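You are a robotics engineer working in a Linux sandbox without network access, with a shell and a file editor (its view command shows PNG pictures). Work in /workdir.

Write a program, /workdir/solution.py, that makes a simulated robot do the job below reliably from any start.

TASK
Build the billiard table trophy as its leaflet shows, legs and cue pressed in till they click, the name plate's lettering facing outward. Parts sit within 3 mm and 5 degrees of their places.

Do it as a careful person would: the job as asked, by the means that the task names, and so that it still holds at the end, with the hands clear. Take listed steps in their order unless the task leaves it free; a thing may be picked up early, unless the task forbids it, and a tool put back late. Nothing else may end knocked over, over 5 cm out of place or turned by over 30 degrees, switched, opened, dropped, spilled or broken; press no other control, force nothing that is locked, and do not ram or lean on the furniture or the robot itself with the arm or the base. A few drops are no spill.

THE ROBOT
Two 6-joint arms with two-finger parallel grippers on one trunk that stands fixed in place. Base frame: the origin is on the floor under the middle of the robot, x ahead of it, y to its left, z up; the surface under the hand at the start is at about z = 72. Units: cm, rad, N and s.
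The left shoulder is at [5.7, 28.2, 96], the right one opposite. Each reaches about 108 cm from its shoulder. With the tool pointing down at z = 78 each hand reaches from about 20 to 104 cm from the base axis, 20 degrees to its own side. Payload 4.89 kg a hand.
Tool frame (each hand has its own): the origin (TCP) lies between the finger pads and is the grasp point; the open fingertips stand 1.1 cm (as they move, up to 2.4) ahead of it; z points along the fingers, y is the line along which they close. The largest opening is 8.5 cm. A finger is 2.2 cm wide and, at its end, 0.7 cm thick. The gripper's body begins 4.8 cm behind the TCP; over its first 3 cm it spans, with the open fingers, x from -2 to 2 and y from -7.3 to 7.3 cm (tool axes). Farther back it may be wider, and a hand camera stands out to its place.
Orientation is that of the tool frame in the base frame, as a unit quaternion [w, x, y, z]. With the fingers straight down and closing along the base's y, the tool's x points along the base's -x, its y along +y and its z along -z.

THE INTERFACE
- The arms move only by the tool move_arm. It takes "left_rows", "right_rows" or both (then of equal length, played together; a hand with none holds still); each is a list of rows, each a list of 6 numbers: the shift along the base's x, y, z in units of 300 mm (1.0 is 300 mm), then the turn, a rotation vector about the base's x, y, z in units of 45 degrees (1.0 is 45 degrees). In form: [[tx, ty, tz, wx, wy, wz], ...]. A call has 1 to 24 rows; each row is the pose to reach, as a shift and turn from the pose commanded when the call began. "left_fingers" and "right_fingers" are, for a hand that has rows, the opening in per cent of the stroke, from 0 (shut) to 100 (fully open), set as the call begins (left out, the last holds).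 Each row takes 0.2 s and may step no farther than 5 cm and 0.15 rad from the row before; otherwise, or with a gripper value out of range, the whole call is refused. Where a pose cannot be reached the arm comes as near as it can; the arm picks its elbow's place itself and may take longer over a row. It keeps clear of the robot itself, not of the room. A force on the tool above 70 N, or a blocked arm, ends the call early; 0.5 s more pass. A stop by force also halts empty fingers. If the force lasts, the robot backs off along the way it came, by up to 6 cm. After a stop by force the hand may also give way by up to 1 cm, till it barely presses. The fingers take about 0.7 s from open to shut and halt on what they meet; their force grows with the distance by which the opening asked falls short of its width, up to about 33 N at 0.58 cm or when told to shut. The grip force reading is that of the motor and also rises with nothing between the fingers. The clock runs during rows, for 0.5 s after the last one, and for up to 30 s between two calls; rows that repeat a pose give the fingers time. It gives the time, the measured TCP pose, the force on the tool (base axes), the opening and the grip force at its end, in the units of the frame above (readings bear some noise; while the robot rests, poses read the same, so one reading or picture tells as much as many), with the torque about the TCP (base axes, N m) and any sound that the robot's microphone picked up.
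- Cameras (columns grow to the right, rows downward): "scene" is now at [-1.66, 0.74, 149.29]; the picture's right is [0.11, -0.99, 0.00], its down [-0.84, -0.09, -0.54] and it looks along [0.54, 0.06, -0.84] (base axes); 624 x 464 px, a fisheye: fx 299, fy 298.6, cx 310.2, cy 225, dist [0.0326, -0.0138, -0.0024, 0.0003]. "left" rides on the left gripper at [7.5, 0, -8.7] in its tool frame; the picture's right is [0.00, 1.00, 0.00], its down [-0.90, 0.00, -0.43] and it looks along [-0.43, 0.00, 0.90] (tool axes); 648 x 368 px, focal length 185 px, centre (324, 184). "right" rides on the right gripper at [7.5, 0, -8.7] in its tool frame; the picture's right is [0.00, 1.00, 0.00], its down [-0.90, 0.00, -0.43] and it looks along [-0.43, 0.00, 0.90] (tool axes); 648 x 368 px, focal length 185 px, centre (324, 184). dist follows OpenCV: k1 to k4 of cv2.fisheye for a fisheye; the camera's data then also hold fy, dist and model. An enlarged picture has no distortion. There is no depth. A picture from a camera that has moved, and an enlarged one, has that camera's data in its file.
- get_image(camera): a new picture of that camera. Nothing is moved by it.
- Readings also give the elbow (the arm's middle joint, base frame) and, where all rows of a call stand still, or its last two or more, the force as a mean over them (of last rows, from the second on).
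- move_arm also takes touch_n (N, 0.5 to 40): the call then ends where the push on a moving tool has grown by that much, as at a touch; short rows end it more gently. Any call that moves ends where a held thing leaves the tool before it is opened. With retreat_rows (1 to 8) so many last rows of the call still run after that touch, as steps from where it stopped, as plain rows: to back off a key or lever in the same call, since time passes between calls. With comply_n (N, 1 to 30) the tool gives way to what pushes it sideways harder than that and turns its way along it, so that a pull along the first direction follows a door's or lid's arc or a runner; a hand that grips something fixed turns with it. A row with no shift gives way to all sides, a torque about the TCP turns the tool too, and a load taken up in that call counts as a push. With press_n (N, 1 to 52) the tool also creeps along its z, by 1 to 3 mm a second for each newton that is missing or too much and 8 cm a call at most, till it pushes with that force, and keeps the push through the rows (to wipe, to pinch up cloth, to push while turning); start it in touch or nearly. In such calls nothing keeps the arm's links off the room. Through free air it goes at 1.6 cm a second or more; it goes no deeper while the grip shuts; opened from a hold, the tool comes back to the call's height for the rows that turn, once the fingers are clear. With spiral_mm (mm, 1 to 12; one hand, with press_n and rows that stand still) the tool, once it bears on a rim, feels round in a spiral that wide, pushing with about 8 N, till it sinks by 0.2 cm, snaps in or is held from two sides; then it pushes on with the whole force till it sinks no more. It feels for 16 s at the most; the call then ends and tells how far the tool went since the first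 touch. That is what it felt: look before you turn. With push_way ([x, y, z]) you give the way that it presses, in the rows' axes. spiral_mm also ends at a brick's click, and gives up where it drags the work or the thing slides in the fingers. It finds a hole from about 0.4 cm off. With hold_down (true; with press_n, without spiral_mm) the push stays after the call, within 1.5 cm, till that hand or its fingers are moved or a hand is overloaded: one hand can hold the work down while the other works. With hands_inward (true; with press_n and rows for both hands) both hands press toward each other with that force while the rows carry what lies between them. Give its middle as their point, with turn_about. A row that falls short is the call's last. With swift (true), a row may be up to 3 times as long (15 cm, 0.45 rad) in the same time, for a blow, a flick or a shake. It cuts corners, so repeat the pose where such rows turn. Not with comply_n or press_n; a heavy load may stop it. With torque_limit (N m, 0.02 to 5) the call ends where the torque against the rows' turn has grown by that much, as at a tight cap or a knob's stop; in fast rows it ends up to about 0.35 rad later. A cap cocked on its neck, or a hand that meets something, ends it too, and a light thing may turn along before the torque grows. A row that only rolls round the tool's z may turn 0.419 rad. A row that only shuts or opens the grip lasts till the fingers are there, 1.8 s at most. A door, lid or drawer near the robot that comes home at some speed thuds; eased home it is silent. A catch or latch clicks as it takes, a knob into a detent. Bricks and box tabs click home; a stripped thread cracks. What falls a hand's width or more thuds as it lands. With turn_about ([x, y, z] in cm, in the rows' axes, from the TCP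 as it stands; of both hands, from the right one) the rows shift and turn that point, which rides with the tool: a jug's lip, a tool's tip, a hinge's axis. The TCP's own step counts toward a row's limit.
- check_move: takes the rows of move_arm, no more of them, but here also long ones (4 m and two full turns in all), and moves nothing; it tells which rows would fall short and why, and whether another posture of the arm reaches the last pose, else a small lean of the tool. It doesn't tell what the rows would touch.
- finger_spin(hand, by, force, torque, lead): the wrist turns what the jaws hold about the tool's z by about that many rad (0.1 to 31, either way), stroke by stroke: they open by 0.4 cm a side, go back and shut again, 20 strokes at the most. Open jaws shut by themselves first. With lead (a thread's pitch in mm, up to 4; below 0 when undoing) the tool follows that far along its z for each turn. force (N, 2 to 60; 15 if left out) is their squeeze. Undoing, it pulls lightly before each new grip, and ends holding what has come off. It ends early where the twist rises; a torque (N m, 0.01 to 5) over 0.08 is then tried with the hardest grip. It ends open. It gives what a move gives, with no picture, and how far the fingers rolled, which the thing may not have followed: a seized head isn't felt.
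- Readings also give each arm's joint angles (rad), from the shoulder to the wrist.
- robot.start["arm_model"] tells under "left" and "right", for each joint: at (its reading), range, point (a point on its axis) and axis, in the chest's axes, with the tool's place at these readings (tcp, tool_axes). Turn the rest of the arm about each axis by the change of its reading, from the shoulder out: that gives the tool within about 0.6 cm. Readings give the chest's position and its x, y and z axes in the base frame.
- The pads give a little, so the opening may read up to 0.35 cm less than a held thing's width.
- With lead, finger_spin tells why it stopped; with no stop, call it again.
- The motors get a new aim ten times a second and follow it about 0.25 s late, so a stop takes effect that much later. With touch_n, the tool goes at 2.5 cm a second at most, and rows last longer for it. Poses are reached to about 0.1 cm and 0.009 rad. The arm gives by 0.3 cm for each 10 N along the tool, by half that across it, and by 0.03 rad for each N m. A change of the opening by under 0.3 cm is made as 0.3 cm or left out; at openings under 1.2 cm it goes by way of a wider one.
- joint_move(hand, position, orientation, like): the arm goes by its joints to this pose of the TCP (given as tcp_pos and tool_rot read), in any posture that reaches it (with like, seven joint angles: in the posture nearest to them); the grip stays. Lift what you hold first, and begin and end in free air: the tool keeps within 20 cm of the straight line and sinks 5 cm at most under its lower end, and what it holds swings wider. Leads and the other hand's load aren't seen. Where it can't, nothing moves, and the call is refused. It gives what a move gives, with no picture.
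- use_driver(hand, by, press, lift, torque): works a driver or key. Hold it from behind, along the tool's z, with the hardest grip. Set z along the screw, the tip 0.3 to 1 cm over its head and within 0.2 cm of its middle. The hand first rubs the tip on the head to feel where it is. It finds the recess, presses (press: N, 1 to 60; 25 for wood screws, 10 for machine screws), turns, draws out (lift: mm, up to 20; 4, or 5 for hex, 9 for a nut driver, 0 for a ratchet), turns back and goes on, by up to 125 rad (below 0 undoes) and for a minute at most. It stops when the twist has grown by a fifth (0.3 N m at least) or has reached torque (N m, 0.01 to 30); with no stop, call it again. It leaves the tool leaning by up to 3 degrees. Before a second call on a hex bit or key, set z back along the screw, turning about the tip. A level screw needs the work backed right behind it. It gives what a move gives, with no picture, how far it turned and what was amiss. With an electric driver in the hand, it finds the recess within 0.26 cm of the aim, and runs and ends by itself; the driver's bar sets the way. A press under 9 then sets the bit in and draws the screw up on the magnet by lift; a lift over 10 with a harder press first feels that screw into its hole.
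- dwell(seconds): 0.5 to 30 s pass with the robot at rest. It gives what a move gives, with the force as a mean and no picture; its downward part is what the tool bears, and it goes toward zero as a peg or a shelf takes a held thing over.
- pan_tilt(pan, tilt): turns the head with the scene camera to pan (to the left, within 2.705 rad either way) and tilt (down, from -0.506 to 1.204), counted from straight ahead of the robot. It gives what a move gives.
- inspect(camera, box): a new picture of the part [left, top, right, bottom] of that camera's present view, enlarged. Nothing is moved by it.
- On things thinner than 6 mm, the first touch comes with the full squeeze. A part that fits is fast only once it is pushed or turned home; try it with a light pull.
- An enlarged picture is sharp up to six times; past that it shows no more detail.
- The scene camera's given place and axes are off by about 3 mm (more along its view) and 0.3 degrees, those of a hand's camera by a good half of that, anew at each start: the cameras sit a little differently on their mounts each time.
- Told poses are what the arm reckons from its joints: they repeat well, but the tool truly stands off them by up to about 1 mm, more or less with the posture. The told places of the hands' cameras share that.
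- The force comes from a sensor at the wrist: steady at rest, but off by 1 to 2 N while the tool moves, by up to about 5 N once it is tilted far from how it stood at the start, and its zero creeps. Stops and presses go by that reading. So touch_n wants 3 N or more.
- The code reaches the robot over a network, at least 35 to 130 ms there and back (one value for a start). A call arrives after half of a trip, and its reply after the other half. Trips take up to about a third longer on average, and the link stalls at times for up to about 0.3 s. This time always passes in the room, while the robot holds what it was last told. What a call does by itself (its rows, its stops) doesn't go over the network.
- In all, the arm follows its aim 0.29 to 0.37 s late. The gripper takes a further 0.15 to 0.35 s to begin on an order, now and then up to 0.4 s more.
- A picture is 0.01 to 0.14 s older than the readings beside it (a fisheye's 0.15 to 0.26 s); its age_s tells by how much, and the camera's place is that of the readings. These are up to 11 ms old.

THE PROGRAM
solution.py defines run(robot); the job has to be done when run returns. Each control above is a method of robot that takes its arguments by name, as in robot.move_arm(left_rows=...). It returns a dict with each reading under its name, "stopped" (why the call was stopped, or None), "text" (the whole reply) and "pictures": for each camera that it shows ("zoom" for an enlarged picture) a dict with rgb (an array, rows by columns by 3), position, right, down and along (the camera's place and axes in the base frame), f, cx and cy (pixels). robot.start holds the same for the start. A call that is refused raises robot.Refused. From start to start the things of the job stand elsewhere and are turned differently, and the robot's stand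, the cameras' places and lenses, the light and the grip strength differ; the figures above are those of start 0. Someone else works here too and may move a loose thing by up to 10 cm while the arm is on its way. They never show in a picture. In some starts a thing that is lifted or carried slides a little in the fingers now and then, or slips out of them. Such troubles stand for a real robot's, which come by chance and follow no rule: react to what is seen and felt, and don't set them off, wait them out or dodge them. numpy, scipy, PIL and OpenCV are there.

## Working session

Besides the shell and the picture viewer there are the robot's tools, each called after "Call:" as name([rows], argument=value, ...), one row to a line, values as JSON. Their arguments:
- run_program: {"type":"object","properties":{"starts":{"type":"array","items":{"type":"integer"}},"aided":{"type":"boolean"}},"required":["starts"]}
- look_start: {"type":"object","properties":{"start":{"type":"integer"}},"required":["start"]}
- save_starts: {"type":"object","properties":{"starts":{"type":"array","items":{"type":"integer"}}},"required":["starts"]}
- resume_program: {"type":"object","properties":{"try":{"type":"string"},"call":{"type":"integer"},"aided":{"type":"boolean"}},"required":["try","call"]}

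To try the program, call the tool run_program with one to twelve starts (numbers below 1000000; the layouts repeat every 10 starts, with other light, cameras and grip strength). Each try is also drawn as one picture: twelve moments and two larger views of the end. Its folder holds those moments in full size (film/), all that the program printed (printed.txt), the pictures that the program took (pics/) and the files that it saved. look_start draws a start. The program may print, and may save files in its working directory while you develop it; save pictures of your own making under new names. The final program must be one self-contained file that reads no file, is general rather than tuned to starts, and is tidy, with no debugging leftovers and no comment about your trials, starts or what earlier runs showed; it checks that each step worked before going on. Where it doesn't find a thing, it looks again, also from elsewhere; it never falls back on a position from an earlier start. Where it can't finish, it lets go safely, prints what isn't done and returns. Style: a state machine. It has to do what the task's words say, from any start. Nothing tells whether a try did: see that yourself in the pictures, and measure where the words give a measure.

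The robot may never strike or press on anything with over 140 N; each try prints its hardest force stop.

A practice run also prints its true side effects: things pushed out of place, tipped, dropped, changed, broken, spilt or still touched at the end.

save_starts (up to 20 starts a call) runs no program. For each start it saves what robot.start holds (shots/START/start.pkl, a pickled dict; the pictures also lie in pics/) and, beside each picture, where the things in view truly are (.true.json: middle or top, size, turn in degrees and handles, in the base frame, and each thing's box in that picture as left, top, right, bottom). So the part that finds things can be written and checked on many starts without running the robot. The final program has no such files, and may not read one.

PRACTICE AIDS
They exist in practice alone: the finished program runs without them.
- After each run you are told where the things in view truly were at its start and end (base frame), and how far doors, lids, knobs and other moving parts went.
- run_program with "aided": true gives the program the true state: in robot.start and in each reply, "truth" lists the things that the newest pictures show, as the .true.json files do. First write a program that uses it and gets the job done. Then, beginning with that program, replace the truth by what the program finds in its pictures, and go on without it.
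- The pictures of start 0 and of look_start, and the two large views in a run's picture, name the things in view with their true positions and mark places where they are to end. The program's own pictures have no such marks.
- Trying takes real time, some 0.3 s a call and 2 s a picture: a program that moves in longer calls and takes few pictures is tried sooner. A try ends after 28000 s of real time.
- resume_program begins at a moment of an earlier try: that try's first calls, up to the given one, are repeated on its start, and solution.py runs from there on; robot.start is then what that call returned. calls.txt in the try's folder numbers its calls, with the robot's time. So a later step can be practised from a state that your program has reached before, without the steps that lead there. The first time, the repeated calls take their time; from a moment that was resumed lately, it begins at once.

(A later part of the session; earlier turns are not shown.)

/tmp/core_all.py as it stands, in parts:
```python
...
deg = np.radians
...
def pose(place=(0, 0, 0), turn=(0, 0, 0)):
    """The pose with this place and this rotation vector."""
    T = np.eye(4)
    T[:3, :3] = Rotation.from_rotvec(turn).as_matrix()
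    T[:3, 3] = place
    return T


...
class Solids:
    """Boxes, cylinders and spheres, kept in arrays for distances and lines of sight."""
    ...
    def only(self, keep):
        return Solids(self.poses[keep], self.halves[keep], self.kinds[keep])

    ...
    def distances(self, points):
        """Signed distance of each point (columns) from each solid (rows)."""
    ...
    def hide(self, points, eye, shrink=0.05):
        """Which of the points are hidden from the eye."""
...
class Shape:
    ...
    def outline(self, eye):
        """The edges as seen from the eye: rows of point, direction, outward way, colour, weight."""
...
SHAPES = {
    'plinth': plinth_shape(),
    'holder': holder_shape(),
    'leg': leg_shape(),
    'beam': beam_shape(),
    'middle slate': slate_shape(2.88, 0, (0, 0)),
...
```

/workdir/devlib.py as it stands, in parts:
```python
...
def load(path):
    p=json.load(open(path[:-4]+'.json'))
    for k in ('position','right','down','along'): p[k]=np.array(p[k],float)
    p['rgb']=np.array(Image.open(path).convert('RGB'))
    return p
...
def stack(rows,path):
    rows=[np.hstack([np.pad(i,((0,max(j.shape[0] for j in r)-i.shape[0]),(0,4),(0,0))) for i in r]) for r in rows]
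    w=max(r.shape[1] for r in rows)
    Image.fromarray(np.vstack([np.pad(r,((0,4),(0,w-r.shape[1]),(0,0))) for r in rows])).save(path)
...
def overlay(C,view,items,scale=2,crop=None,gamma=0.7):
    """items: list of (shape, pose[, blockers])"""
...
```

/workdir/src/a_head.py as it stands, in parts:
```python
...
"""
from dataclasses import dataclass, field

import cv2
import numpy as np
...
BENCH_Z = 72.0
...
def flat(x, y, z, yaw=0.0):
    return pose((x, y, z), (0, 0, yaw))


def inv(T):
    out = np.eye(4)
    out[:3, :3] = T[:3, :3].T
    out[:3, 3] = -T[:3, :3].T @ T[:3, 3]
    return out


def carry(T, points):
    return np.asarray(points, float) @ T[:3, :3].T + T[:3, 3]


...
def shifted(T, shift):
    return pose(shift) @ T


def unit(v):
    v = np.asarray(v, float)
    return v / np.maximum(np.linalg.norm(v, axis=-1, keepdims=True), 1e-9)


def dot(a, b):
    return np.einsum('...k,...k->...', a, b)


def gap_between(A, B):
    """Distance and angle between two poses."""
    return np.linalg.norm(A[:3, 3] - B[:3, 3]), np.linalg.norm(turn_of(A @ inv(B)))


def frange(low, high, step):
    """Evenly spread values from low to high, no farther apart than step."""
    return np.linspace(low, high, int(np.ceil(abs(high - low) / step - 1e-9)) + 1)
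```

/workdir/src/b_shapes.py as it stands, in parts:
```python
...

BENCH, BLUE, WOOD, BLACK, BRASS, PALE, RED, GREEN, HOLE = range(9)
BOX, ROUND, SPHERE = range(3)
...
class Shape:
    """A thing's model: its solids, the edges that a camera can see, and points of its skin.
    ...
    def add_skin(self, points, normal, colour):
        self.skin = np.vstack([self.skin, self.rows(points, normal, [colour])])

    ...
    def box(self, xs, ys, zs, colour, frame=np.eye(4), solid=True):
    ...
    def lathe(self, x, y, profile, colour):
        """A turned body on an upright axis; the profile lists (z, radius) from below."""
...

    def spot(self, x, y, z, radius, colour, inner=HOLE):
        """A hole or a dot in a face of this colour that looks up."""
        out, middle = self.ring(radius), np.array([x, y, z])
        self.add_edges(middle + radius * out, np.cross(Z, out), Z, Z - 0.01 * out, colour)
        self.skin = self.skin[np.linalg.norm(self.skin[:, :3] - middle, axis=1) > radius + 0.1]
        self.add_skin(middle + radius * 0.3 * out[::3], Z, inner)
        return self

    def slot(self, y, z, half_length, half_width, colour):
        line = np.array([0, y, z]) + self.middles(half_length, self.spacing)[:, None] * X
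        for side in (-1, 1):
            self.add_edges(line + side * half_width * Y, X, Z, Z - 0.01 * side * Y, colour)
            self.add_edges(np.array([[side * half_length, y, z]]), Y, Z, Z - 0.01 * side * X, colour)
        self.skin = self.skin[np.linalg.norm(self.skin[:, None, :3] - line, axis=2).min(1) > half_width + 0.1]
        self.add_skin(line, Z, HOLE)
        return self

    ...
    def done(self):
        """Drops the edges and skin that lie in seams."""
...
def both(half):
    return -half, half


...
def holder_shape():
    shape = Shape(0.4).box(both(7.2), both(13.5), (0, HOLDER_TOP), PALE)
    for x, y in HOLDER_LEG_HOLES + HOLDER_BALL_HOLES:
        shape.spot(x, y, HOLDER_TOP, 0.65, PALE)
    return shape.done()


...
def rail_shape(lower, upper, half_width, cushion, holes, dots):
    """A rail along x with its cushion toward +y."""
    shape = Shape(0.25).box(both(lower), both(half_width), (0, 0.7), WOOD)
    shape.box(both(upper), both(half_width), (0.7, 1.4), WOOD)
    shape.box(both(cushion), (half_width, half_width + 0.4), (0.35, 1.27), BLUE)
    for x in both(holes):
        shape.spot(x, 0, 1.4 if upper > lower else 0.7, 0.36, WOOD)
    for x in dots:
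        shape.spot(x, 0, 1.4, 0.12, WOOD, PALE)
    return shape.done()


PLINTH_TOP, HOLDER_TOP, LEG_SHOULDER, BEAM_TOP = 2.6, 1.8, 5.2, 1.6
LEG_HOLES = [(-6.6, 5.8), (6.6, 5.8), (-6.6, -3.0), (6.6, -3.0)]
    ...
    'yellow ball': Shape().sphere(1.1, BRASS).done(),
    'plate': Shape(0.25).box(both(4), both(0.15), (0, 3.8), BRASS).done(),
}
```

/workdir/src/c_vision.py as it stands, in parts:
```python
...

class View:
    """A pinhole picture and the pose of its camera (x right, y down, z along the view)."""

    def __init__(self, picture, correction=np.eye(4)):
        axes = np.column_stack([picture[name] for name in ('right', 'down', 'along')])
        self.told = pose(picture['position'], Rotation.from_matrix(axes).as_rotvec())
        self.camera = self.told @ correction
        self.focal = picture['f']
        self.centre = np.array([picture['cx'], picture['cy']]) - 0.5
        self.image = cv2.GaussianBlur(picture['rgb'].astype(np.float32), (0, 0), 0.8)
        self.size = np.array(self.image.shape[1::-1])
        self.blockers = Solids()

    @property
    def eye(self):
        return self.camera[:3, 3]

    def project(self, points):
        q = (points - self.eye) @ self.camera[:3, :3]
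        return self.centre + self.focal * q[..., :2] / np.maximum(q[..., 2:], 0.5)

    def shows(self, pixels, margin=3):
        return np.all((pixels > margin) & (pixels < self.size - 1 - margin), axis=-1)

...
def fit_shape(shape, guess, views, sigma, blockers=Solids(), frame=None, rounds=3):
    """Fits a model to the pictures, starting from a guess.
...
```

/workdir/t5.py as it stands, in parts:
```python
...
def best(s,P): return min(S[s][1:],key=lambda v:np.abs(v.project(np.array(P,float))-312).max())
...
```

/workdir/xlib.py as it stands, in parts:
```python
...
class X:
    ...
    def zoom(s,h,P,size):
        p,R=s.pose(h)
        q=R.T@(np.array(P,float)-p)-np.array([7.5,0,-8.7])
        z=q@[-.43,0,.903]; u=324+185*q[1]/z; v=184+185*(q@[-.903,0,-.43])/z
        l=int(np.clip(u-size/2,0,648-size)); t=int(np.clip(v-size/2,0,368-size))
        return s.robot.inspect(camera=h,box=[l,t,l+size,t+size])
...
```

View /tmp/m.png

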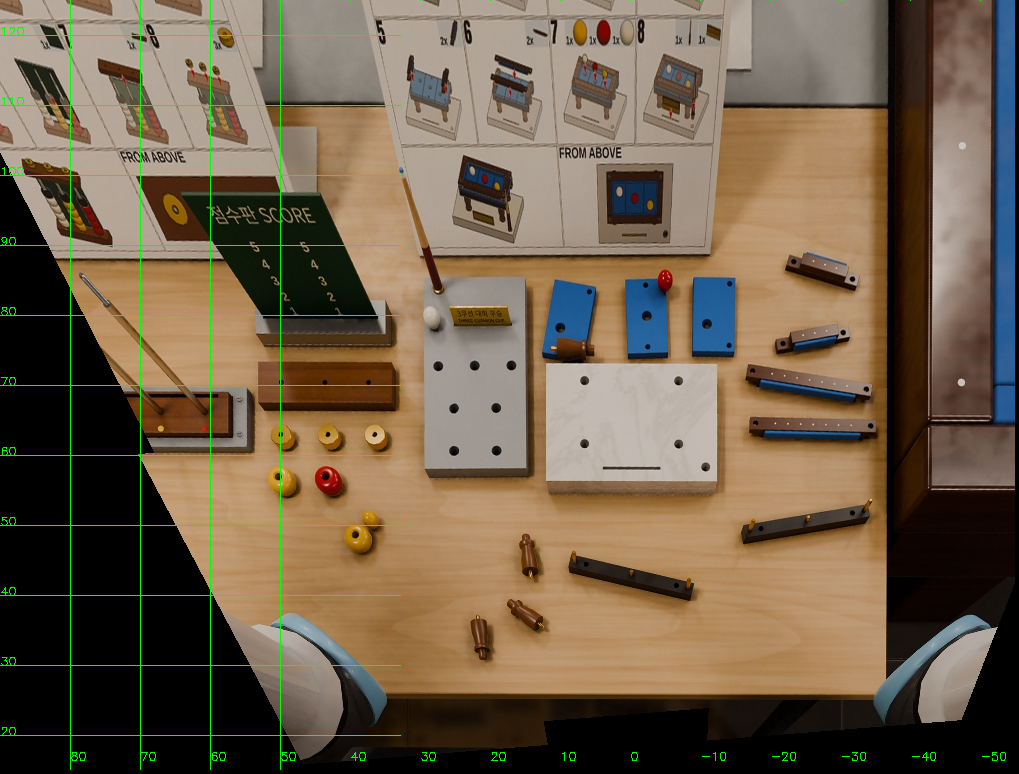

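```bash
cd /workdir && python3 - <<'E'
import re
s=open('src/b_shapes.py').read()
s=s.replace("BENCH, BLUE, WOOD, BLACK, BRASS, PALE, RED, GREEN, HOLE = range(9)","BENCH, BLUE, WOOD, BLACK, BRASS, PALE, RED, GREEN = range(8)")
s=s.replace("def spot(self, x, y, z, radius, colour, inner=HOLE):","def spot(self, x, y, z, radius, colour):")
s=s.replace("        self.add_skin(middle + radius * 0.3 * out[::3], Z, inner)\n","")
s=s.replace("        self.add_skin(line, Z, HOLE)\n","")
s=s.replace("shape.spot(x, 0, 1.4, 0.12, WOOD, PALE)","shape.spot(x, 0, 1.4, 0.12, WOOD)")
s=s.replace("box(both(7.2), both(13.5), (0, HOLDER_TOP), PALE)","box(both(7.18), both(13.48), (0, HOLDER_TOP), PALE)").replace("HOLDER_TOP, 0.65, PALE)","HOLDER_TOP, 0.7, PALE)")
s=s.replace('''PLINTH_TOP, HOLDER_TOP, LEG_SHOULDER''','''def cue_shape():
    shape = Shape().lathe(0, 0, [(0, 0.455), (0.16, 0.58), (1.2, 0.58)], BRASS).lathe(0, 0, [(1.2, 0.71), (1.45, 0.71)], BRASS)
    shape.lathe(0, 0, [(1.45, 0.55), (6.65, 0.505)], RED).lathe(0, 0, [(6.65, 0.505), (13.6, 0.25)], BENCH)
    return shape.lathe(0, 0, [(13.6, 0.25), (14.1, 0.25)], PALE).lathe(0, 0, [(14.1, 0.24), (14.3, 0.24)], BLUE).done()


def bead_shape(colour):
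    return Shape().lathe(0, 0, [(0, 1.4), (0.45, 1.77), (1.35, 1.77), (1.8, 1.4)], colour).spot(0, 0, 1.8, 0.45, colour).done()


def abacus_shape():
    shape = Shape(0.6).box(both(12), both(4.5), (0, 0.8), PALE).box(both(9.4), both(2.9), (0.8, 2.2), WOOD)
    for x in (-5.8, 0, 5.8):
        shape.lathe(x, 0, [(2.2, 0.35), (19, 0.35)], BENCH)
    return shape.done()


PLINTH_TOP, HOLDER_TOP, LEG_SHOULDER''')
s=s.replace("""    'plate': Shape(0.25).box(both(4), both(0.15), (0, 3.8), BRASS).done(),
""","""    'plate': Shape(0.25).box(both(4), both(0.15), (0, 3.8), BRASS).done(),
    'cue': cue_shape(),
    'leaflet': Shape(1.0).box(both(21), (0, 0.3), (0, 29.7), PALE, pose((0, 0, 0.2), (-deg(30), 0, 0))).done(),
    'score board': Shape(0.6).box(both(9.4), both(2.4), (0, 1.95), PALE).box(both(7.7), both(0.2), (1.95, 16.3), GREEN).done(),
    'abacus': abacus_shape(),
    'bar': Shape(0.5).box(both(9.47), both(2.89), (0, 1.42), WOOD).done(),
    'nut': Shape().lathe(0, 0, [(0, 1.39), (1, 1.39)], BRASS).spot(0, 0, 1, 0.35, BRASS).done(),
    'white bead': bead_shape(PALE),
    'red bead': bead_shape(RED),
    'yellow bead': bead_shape(BRASS),
""")
s=s.replace('''    def spot(self, x, y, z, radius, colour):''','''    def spot(self, x, y, z, radius, colour):''')
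open('src/b_shapes.py','w').write(s)
E
cat > gmm.py <<'E'
import numpy as np
def feats(rgb):
    l=np.log(np.maximum(rgb,0)+0.04); return np.stack([l[...,0]-l[...,1],l[...,2]-l[...,1],l[...,1]],-1)
def em(F,K,floor=(.035,.045,.12),seed=0):
    rng=np.random.default_rng(seed); best=None
    for t in range(4):
        mu=F[rng.choice(len(F),K)]; sd=np.tile(F.std(0),(K,1))+floor; w=np.ones(K)/K
        for it in range(40):
            p=w*np.exp(-.5*(((F[:,None]-mu)/sd)**2).sum(2))/sd.prod(1); tot=p.sum(1,keepdims=True)+0.03
            r=p/tot; n=r.sum(0)+1e-6; w=n/n.sum(); mu=r.T@F/n[:,None]
            sd=np.sqrt((r[:,:,None]*(F[:,None]-mu)**2).sum(0)/n[:,None]+np.square(floor)*.5)
        ll=np.log(tot).mean()
        if best is None or ll>best[0]: best=(ll,mu,sd,w)
    return best[1:]
N='BENCH BLUE WOOD BLACK BRASS PALE RED GREEN'.split()
def table(a,Ks=(3,3,5,3,3,3,2,1)):
    out=[]
    for c,K in enumerate(Ks):
        F=feats(a[a[:,3]==c,:3])
        if len(F)==0: continue
        F=F[np.random.default_rng(0).permutation(len(F))[:6000]]
        for m,s,w in sorted(zip(*em(F,K)),key=lambda t:-t[2]):
            out.append('    (%s, %.2f, %.2f, %.2f, %.2f, %.2f, %.2f, %.2f),'%(N[c],w,*m,*s))
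    return '\n'.join(out)
if __name__=='__main__':
    a=np.load('/tmp/col.npy'); a[a[:,3]==9,3]=5
    print(table(a))
E
python3 gmm.py; python3 -c "
from devlib import *; from gmm import feats
p=load('runs/008_start2/pics/043_left.png')['rgb'].astype(float); b=np.median(p[80:100,200:230].reshape(-1,3),0); print(b, feats(np.median(p[200:280,300:350].reshape(-1,3),0)/b))
p=load('runs/008_start2/pics/005_zoom.png')['rgb'].astype(float)
for f in sorted(glob.glob('runs/008_start2/pics/*.png')):
    p=load(f)['rgb'].reshape(-1,3).astype(float)+4; rg=np.log(p[:,0]/p[:,1]); bg=np.log(p[:,2]/p[:,1]); m=(rg>.12)&(rg<.42)&(bg>-.6)&(bg<-.15)&(p[:,1]>90)
    print(f[-13:],'%.2f'%m.mean(),np.median(p[m],0)-4,end=' | ')
"
```

```text
    (BENCH, 0.66, -0.01, 0.02, 0.09, 0.03, 0.06, 0.12),
    (BENCH, 0.21, 0.12, -0.25, -0.80, 0.09, 0.24, 0.63),
    (BENCH, 0.13, -0.17, 0.27, 0.26, 0.03, 0.06, 0.11),
    (BLUE, 0.48, -1.11, 0.80, -0.29, 0.11, 0.04, 0.13),
    (BLUE, 0.34, -0.86, 0.65, -0.30, 0.14, 0.05, 0.11),
    (BLUE, 0.18, -0.63, 0.66, -1.35, 0.23, 0.11, 0.21),
    (WOOD, 0.30, -0.07, 0.21, -0.03, 0.05, 0.06, 0.15),
    (WOOD, 0.23, 0.07, 0.13, -0.40, 0.05, 0.06, 0.17),
    (WOOD, 0.20, 0.21, -0.01, -0.73, 0.05, 0.07, 0.16),
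    (WOOD, 0.16, 0.57, -0.88, -2.10, 0.07, 0.25, 0.27),
    (WOOD, 0.11, 0.36, -0.25, -1.04, 0.06, 0.13, 0.17),
    (BLACK, 0.58, -0.06, 0.17, -0.82, 0.04, 0.07, 0.29),
    (BLACK, 0.28, 0.30, -0.76, -1.93, 0.04, 0.11, 0.15),
    (BLACK, 0.14, 0.44, -0.72, -2.26, 0.06, 0.12, 0.18),
    (BRASS, 0.54, 0.11, -1.19, -0.49, 0.06, 0.61, 0.31),
    (BRASS, 0.26, 0.33, -1.69, -0.86, 0.06, 0.54, 0.39),
    (BRASS, 0.21, -0.15, 0.24, -0.12, 0.04, 0.07, 0.19),
    (PALE, 0.61, -0.15, 0.26, 0.26, 0.05, 0.07, 0.13),
    (PALE, 0.25, 0.40, -0.95, -1.12, 0.08, 0.48, 0.33),
    (PALE, 0.14, 0.10, -0.06, -0.38, 0.10, 0.13, 0.23),
    (RED, 0.69, 1.47, -0.56, -1.80, 0.40, 0.61, 0.47),
    (RED, 0.31, 2.52, -0.13, -2.85, 0.22, 0.26, 0.26),
[116.  82.  40.] [-0.92351726 -0.32005097 -1.21706628]
/000_left.png 0.31 [182. 147. 105.] | 000_right.png 0.26 [194. 148. 102.] | 000_scene.png 0.13 [178. 139.  98.] | /005_zoom.png 0.28 [181. 143. 101.] | /006_zoom.png 0.19 [164. 123.  84.] | /007_zoom.png 0.19 [178. 141. 100.] | /008_zoom.png 0.57 [176. 135.  91.] | /009_zoom.png 0.68 [183. 143. 100.] | /010_zoom.png 0.39 [181. 142. 100.] | /011_zoom.png 0.22 [165. 125.  85.] | 015_right.png 0.30 [198. 148.  96.] | /022_left.png 0.13 [173. 137.  93.] | /023_zoom.png 0.24 [182. 148. 108.] | /024_zoom.png 0.07 [174. 138.  97.] | /029_left.png 0.20 [177. 140.  95.] | /030_zoom.png 0.23 [172. 134.  87.] | /031_zoom.png 0.23 [184. 145.  98.] | /036_left.png 0.26 [173. 138.  96.] | /037_zoom.png 0.35 [173. 139.  98.] | /038_zoom.png 0.36 [174. 141. 103.] | /043_left.png 0.22 [185. 147. 100.] | /044_zoom.png 0.09 [156. 120.  75.] | /045_zoom.png 0.04 [122. 103.  79.] | 
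```

```bash
cd /workdir && python3 - <<'E'
s=open('src/c_vision.py').read()
old=s[s.index("class View:"):s.index("    @property\n    def eye")]
new='''COLOUR_MODEL = np.array([
#COLOURS
])


def colour_table():
    """For each step of red/green, blue/green and brightness, how likely each colour is."""
    steps = np.stack(np.meshgrid(*[np.arange(n) for n in COLOUR_STEPS], indexing='ij'), -1)
    features = (steps / COLOUR_SCALE + COLOUR_LOW).astype(np.float32)
    table = np.zeros(COLOUR_STEPS + (GREEN + 1,), np.float32)
    for colour, share, *figures in COLOUR_MODEL:
        off = (features - figures[:3]) / figures[3:]
        table[..., int(colour)] += share / np.prod(figures[3:]) * (1 + dot(off, off) / 6) ** -4.5
    return np.sqrt(table / table.sum(-1, keepdims=True))


COLOUR_STEPS, COLOUR_SCALE, COLOUR_LOW = (100, 72, 24), np.array([36, 22, 6.5]), np.array([-1.3, -2.1, -3.0])
COLOUR_TABLE = colour_table()


def bench_colour(rgb):
    """The colour that the bench has in a picture; all other colours are judged against it."""
    pixels = rgb.reshape(-1, 3) + 4.0
    red, blue = np.log(pixels[:, 0] / pixels[:, 1]), np.log(pixels[:, 2] / pixels[:, 1])
    like = (red > 0.1) & (red < 0.45) & (blue > -0.7) & (blue < -0.15) & (pixels[:, 1] > 90)
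    return np.median(pixels[like], axis=0) - 4 if like.sum() > 500 else np.array([185.0, 145.0, 100.0])


def merged(tiles, focal=1400.0):
    """One picture made of several enlarged parts of the same view."""
    spans = [(np.array([[0, 0], t['rgb'].shape[1::-1]]) - [t['cx'], t['cy']]) * focal / t['f'] for t in tiles]
    low, high = np.floor(np.min(spans, axis=(0, 1))), np.ceil(np.max(spans, axis=(0, 1)))
    size = tuple((high - low).astype(int))
    rgb = np.zeros(size[::-1] + (3,), np.uint8)
    for tile, span in zip(tiles, spans):
        scale = focal / tile['f']
        warp = np.column_stack([scale * np.eye(2), span[0] - low + (scale - 1) / 2])
        cv2.warpAffine(tile['rgb'], warp, size, rgb, cv2.INTER_LINEAR, cv2.BORDER_TRANSPARENT)
    return dict(tiles[0], rgb=rgb, f=focal, cx=-low[0], cy=-low[1])


class View:
    """A pinhole picture and the pose of its camera (x right, y down, z along the view)."""

    def __init__(self, picture, bench, correction=np.eye(4), blockers=Solids()):
        axes = np.column_stack([picture[name] for name in ('right', 'down', 'along')])
        self.told = pose(picture['position'], Rotation.from_matrix(axes).as_rotvec())
        self.camera = self.told @ correction
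        self.focal = picture['f']
        self.centre = np.array([picture['cx'], picture['cy']]) - 0.5
        self.image = cv2.GaussianBlur(picture['rgb'].astype(np.float32), (0, 0), 0.8)
        self.size = np.array(self.image.shape[1::-1])
        self.bench, self.blockers = bench, blockers

    @cached_property
    def cells(self):
        """Each pixel's row in the table of colours."""
        red, green, blue = cv2.split(np.log(cv2.blur(self.image, (3, 3)) / self.bench.astype(np.float32) + 0.04))
        index = 0
        for feature, low, scale, steps in zip((red - green, blue - green, green), COLOUR_LOW, COLOUR_SCALE, COLOUR_STEPS):
            index = index * steps + np.clip(np.rint((feature - low) * scale), 0, steps - 1).astype(np.int32)
        return index

    def spots(self, pixels):
        return tuple(np.clip(np.rint(pixels[..., k]), 0, self.size[k] - 1).astype(int) for k in (1, 0))

    def match(self, points, colour):
        """How well the picture shows this colour at these points, from 0 to 1."""
        pixels = self.project(points)
        return COLOUR_TABLE.reshape(-1, GREEN + 1)[self.cells[self.spots(pixels)], colour] * self.shows(pixels, 0)

    def contrast(self, points, others):
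        step = self.image[self.spots(self.project(points))] - self.image[self.spots(self.project(others))]
        return np.minimum(np.sqrt(dot(step, step)) / 50, 1)

'''
s=s.replace(old,new)
s=s.replace("#COLOURS","""    # colour, share, then mean and spread of log(red/green), log(blue/green) and log(green), the bench's being 0
    (BENCH, 0.80, -0.01, 0.02, 0.05, 0.04, 0.07, 0.13),
    (BENCH, 0.20, 0.08, -0.20, -0.45, 0.05, 0.15, 0.30),
    (BLUE, 0.70, -1.00, 0.74, -0.29, 0.20, 0.10, 0.20),
    (BLUE, 0.30, -0.63, 0.66, -1.35, 0.23, 0.15, 0.35),
    (WOOD, 0.10, -0.07, 0.21, -0.03, 0.05, 0.06, 0.15),
    (WOOD, 0.20, 0.07, 0.13, -0.40, 0.05, 0.06, 0.17),
    (WOOD, 0.25, 0.21, -0.01, -0.73, 0.06, 0.09, 0.20),
    (WOOD, 0.20, 0.57, -0.88, -2.10, 0.09, 0.30, 0.35),
    (WOOD, 0.25, 0.38, -0.35, -1.10, 0.08, 0.20, 0.25),
    (BLACK, 0.58, -0.06, 0.17, -0.92, 0.05, 0.08, 0.35),
    (BLACK, 0.42, 0.32, -0.74, -2.03, 0.08, 0.14, 0.25),
    (BRASS, 0.65, 0.08, -0.90, -0.20, 0.07, 0.40, 0.30),
    (BRASS, 0.35, 0.30, -1.69, -0.86, 0.08, 0.45, 0.39),
    (PALE, 0.80, -0.16, 0.27, 0.12, 0.05, 0.07, 0.20),
    (PALE, 0.20, -0.03, 0.03, -0.40, 0.06, 0.13, 0.25),
    (RED, 1.00, 1.30, -0.40, -1.80, 0.45, 0.55, 0.55),
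    (GREEN, 1.00, -0.85, -0.30, -1.70, 0.25, 0.35, 0.40),""")
open('src/c_vision.py','w').write(s)
s=open('src/a_head.py').read()
s=s.replace("from dataclasses import dataclass, field\n","from dataclasses import dataclass, field\nfrom functools import cached_property, lru_cache\n")
open('src/a_head.py','w').write(s)
E
cat > src/d_find.py <<'E'
# ---------------------------------------------------------------------------- finding things

@dataclass(eq=False)
class Thing:
    kind: str
    pose: np.ndarray
    merit: float = 0.0

    @property
    def shape(self):
        return SHAPES[self.kind]

    @property
    def solids(self):
        return self.shape.solids.at(self.pose)

    @property
    def middle(self):
        return carry(self.pose, self.shape.middle)

    @property
    def points(self):
        return carry(self.pose, self.shape.points)


def solids_of(things):
    return sum((thing.solids for thing in things), Solids())


def resting(kind, turn=(0, 0, 0)):
    """The pose of a thing turned so, with its middle over the origin and its lowest point on z = 0."""
    T = pose(turn=turn) @ pose(-SHAPES[kind].middle)
    return shifted(T, -carry(T, SHAPES[kind].points)[:, 2].min() * Z)


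@lru_cache(maxsize=None)
def probes(kind, sight):
    """Points that must show a model's colours, and pairs of points that lie across its outline."""
    shape, rng = SHAPES[kind], np.random.default_rng(0)
    eye = shape.middle + 100 * unit(sight)
    skin = shape.skin[shape.skin[:, 3:6] @ unit(sight) > 0.25]
    skin = skin[~shape.solids.hide(skin[:, :3] + 0.15 * skin[:, 3:6], eye)]
    colours = skin[:, 6].astype(int)
    share = (skin[:, 3:6] @ unit(sight)) / np.sqrt(np.bincount(colours)[colours])
    skin = skin[rng.choice(len(skin), 64, p=share / share.sum())]
    rim = shape.outline(eye)
    across = unit(np.cross(rim[:, 3:6], sight))
    across *= np.sign(dot(across, rim[:, 6:9]))[:, None] * grid_step(kind)
    outside = ~shape.solids.hide(rim[:, :3] + across - 3 * shape.size * unit(sight), eye)
    pick = rng.permutation(np.flatnonzero(outside))[:48]
    return skin[:, :3], skin[:, 6].astype(int), (rim[:, :3] - 0.7 * across)[pick], (rim[:, :3] + across)[pick]


def grid_step(kind):
    return float(np.clip(np.sort(SHAPES[kind].high - SHAPES[kind].low)[1] / 6, 0.4, 1.0))


def proposals(kind, rest, view, area, count):
    """The poses on the bench within the area (x, y, x, y) where the colours suit the model best."""
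    shape, step = SHAPES[kind], grid_step(kind)
    xs, ys = np.meshgrid(frange(area[0], area[2], step), frange(area[1], area[3], step))
    seeds = np.column_stack([xs.ravel(), ys.ravel(), np.full(xs.size, BENCH_Z)])
    main = np.bincount(shape.skin[:, 6].astype(int)).argmax()
    hits = view.match(seeds + carry(rest, shape.middle), main).reshape(xs.shape).astype(np.float32)
    seeds = seeds[cv2.dilate(hits, np.ones((3, 3))).ravel() > 0.55]
    extent = np.linalg.norm(carry(rest, shape.points)[:, :2], axis=1).max()
    yaws = [0.0] if extent < 2 else frange(-np.pi, np.pi, min(0.25, 1.5 * step / extent))[1:]
    patches = np.rint(3 * unit(view.eye - seeds)[:, :2]) @ [1, 10]
    found = [np.zeros((0, 5))]
    for patch in np.unique(patches):
        places = seeds[patches == patch]
        toward = unit(view.eye - places.mean(0))
        for yaw in yaws:
            T = flat(0, 0, 0, yaw) @ rest
            skin, colours, inner, outer = probes(kind, tuple(np.rint(3 * toward @ T[:3, :3])))
            skin, inner, outer = carry(T, skin), carry(T, inner), carry(T, outer)
            at = places[view.match(places[:, None] + skin[:12], colours[:12]).mean(1) > 0.35][:, None]
            score = view.match(at + skin, colours).mean(1) * view.contrast(at + inner, at + outer).mean(1)
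            found.append(np.column_stack([score, at[:, 0], np.full(len(at), yaw)])[score > 0.15])
    found, best = np.vstack(found), []
    while len(found) and len(best) < count:
        _, x, y, z, yaw = found[found[:, 0].argmax()]
        best.append(flat(x, y, z, yaw) @ rest)
        apart = np.hypot(found[:, 1] - x, found[:, 2] - y) > max(1.3, 0.35 * extent)
        found = found[apart | (np.cos(found[:, 4] - yaw) < 0.8)]
    return best


def support_level(thing, others):
    """The height of the highest flat top under the thing's middle."""
    level = BENCH_Z
    for other in others:
        if other.kind in SUPPORTS and other is not thing:
            x, y, _ = carry(inv(other.pose), thing.middle)
            if abs(x) < other.shape.high[0] + 0.2 and abs(y) < other.shape.high[1] + 0.2:
                level = max(level, other.pose[2, 3] + other.shape.high[2])
    return level


def judged(kind, guess, views, sigma, others, frame=None):
    """The model fitted from this guess, with a merit for its edges and colours."""
    shape = SHAPES[kind]
    blockers = solids_of(others)
    blockers = blockers.only(blockers.distances(np.linspace(carry(guess, shape.middle), views[0].eye, 25)).min(1) < shape.size + 3)
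    fit = fit_shape(shape, guess, views, sigma, blockers, frame)
    thing, matches = Thing(kind, fit.pose), []
    for view in views:
        skin, colours = probes(kind, tuple(np.rint(3 * unit(view.eye - thing.middle) @ fit.pose[:3, :3])))[:2]
        skin = carry(fit.pose, skin)
        shown = view.shows(view.project(skin)) & ~(blockers + view.blockers).hide(skin + 0.2 * unit(view.eye - skin), view.eye)
        matches += list(view.match(skin[shown], colours[shown]))
    if len(matches) > 5:
        thing.merit = fit.quality * np.mean(matches) * min(1.0, 0.4 + fit.seen)
    return thing


def overlaps(thing, others, depth=0.45):
    """Whether the thing would be in a place where another one is."""
    near = solids_of(other for other in others if other is not thing).near(thing.middle, thing.shape.size)
    core = thing.middle + 0.7 * (thing.points - thing.middle)
    return len(near.kinds) > 0 and np.mean(near.distances(np.vstack([thing.points, core])).min(0) < -depth / 3) > 0.12


def search(kinds, turn, view, area, others, count):
    """Things of these kinds that lie turned so, on the bench or on a flat top; the best first."""
    levels = sorted({0.0} | {round(o.shape.high[2], 1) for o in others if o.kind in SUPPORTS})
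    found = []
    for kind in kinds:
        sigma = np.array([1, 1, 0, 0, 0, 1.5 / SHAPES[kind].size]) * grid_step(kind) + [0, 0, 0.05, 0.003, 0.003, 0]
        for guess in proposals(kind, resting(kind, turn), view, area, count):
            toward = view.eye - carry(guess, SHAPES[kind].middle)
            for level in levels if SHAPES[kind].size < 10 else [0.0]:
                raised = Thing(kind, shifted(guess, toward * level / toward[2]))
                if abs(support_level(raised, others) - BENCH_Z - level) < 0.3 and not overlaps(raised, others):
                    found.append(judged(kind, raised.pose, [view], sigma, others))
    return sorted(found, key=lambda thing: -thing.merit)


SUPPORTS = ('plinth', 'holder', 'middle slate', 'end slate', 'bar')


E
cat > t9.py <<'E'
import sys,time
from devlib import *
C=core()
def scene(s):
    fs=sorted(glob.glob(f'runs/005_start{s}/pics/*zoom.png'))[1:] if s<10 else sorted(glob.glob('runs/008_start2/pics/*zoom.png'))[:6]
    b=C.bench_colour(load(f'runs/005_start{s%10 if s<10 else 2}/pics/000_scene.png')['rgb'])
    return C.View(C.merged([load(f) for f in fs]),b)
U,L=(0,0,0),(0,np.radians(89),0)
ORDER=[(['plinth'],U,1),(['holder'],U,1),(['leaflet'],U,2),(['score board'],U,1),(['bar'],U,1),(['abacus'],U,1),(['middle slate','end slate'],U,3),(['beam'],U,2),(['long rail'],U,2),(['short rail'],U,2),(['leg'],L,4),(['red bead','yellow bead','white bead'],U,3),(['nut'],U,3),(['white ball'],U,1),(['red ball'],U,1),(['yellow ball'],U,1)]
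if __name__=='__main__':
  for s in map(int,sys.argv[1:]):
    v=scene(s); things=[]; print('start',s)
    for kinds,turn,n in ORDER:
        t=time.time(); c=C.search(kinds,turn,v,(25,-45,112,75),things,6*n+4); got=[]; rest=[]
        for th in c:
            if C.overlaps(th,things) : rest.append(th) if any(C.overlaps(th,[g]) and C.gap_between(th.pose,g.pose)[1]>1 for g in got) else 0; continue
            if len(got)<n and th.merit>.3: got.append(th); things.append(th)
            else: rest.append(th)
        print('  %-12s %.1fs'%(kinds[0],time.time()-t),' '.join('%.2f'%g.merit for g in got),'|',' '.join('%.2f'%g.merit for g in rest[:2]))
    stack([[overlay(C,v,[(t.shape,t.pose) for t in things],1,20)]],f'/tmp/d{s}.png')
E
python3 t9.py 12
```

```text
start 12
  plinth       1.1s  | 
  holder       0.9s  | 
  leaflet      2.7s  | 0.25 0.24
  score board  0.3s 0.37 | 0.35 0.28
  bar          0.7s 0.43 | 0.42 0.39
  abacus       2.5s  | 0.15 0.11
  middle slate 1.3s 0.94 0.94 0.94 | 0.94 0.94
  beam         1.0s 0.92 0.86 | 0.91 0.85
  long rail    2.4s 0.82 0.81 | 0.36 0.36
  short rail   1.3s 0.78 0.57 | 0.21 0.17
  leg          2.1s 0.65 0.61 0.46 0.38 | 0.34 0.33
  red bead     0.8s 0.90 0.88 0.86 | 0.62 0.60
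  nut          0.1s 0.88 0.87 0.86 | 0.52 0.41
  white ball   0.3s 0.83 | 0.60 0.59
  red ball     0.1s 0.95 | 0.43 0.20
  yellow ball  0.1s 0.94 | 0.58 0.57/tmp/core_all.py:699: RuntimeWarning: Mean of empty slice.
  score = view.match(at + skin, colours).mean(1) * view.contrast(at + inner, at + outer).mean(1)
numpy/_core/_methods.py:136: RuntimeWarning: invalid value encountered in divide
  ret = um.true_divide(
```

```bash
cd /workdir && sed -i 's/eye = shape.middle + 100 \* unit(sight)/eye = shape.middle + 1000 * unit(sight)/' src/d_find.py && python3 t9.py 12 2>&1 | head -8 && python3 -c "
from PIL import Image; i=Image.open('/tmp/d12.png'); print(i.size)"
```

```text
/tmp/core_all.py:699: RuntimeWarning: Mean of empty slice.
  score = view.match(at + skin, colours).mean(1) * view.contrast(at + inner, at + outer).mean(1)
numpy/_core/_methods.py:136: RuntimeWarning: invalid value encountered in divide
  ret = um.true_divide(
start 12
  plinth       2.9s 0.87 | 0.53 0.37
  holder       2.8s 0.83 | 0.62 0.48
  leaflet      4.4s 0.36 0.35 | 0.32 0.32
(1309, 1032)
```

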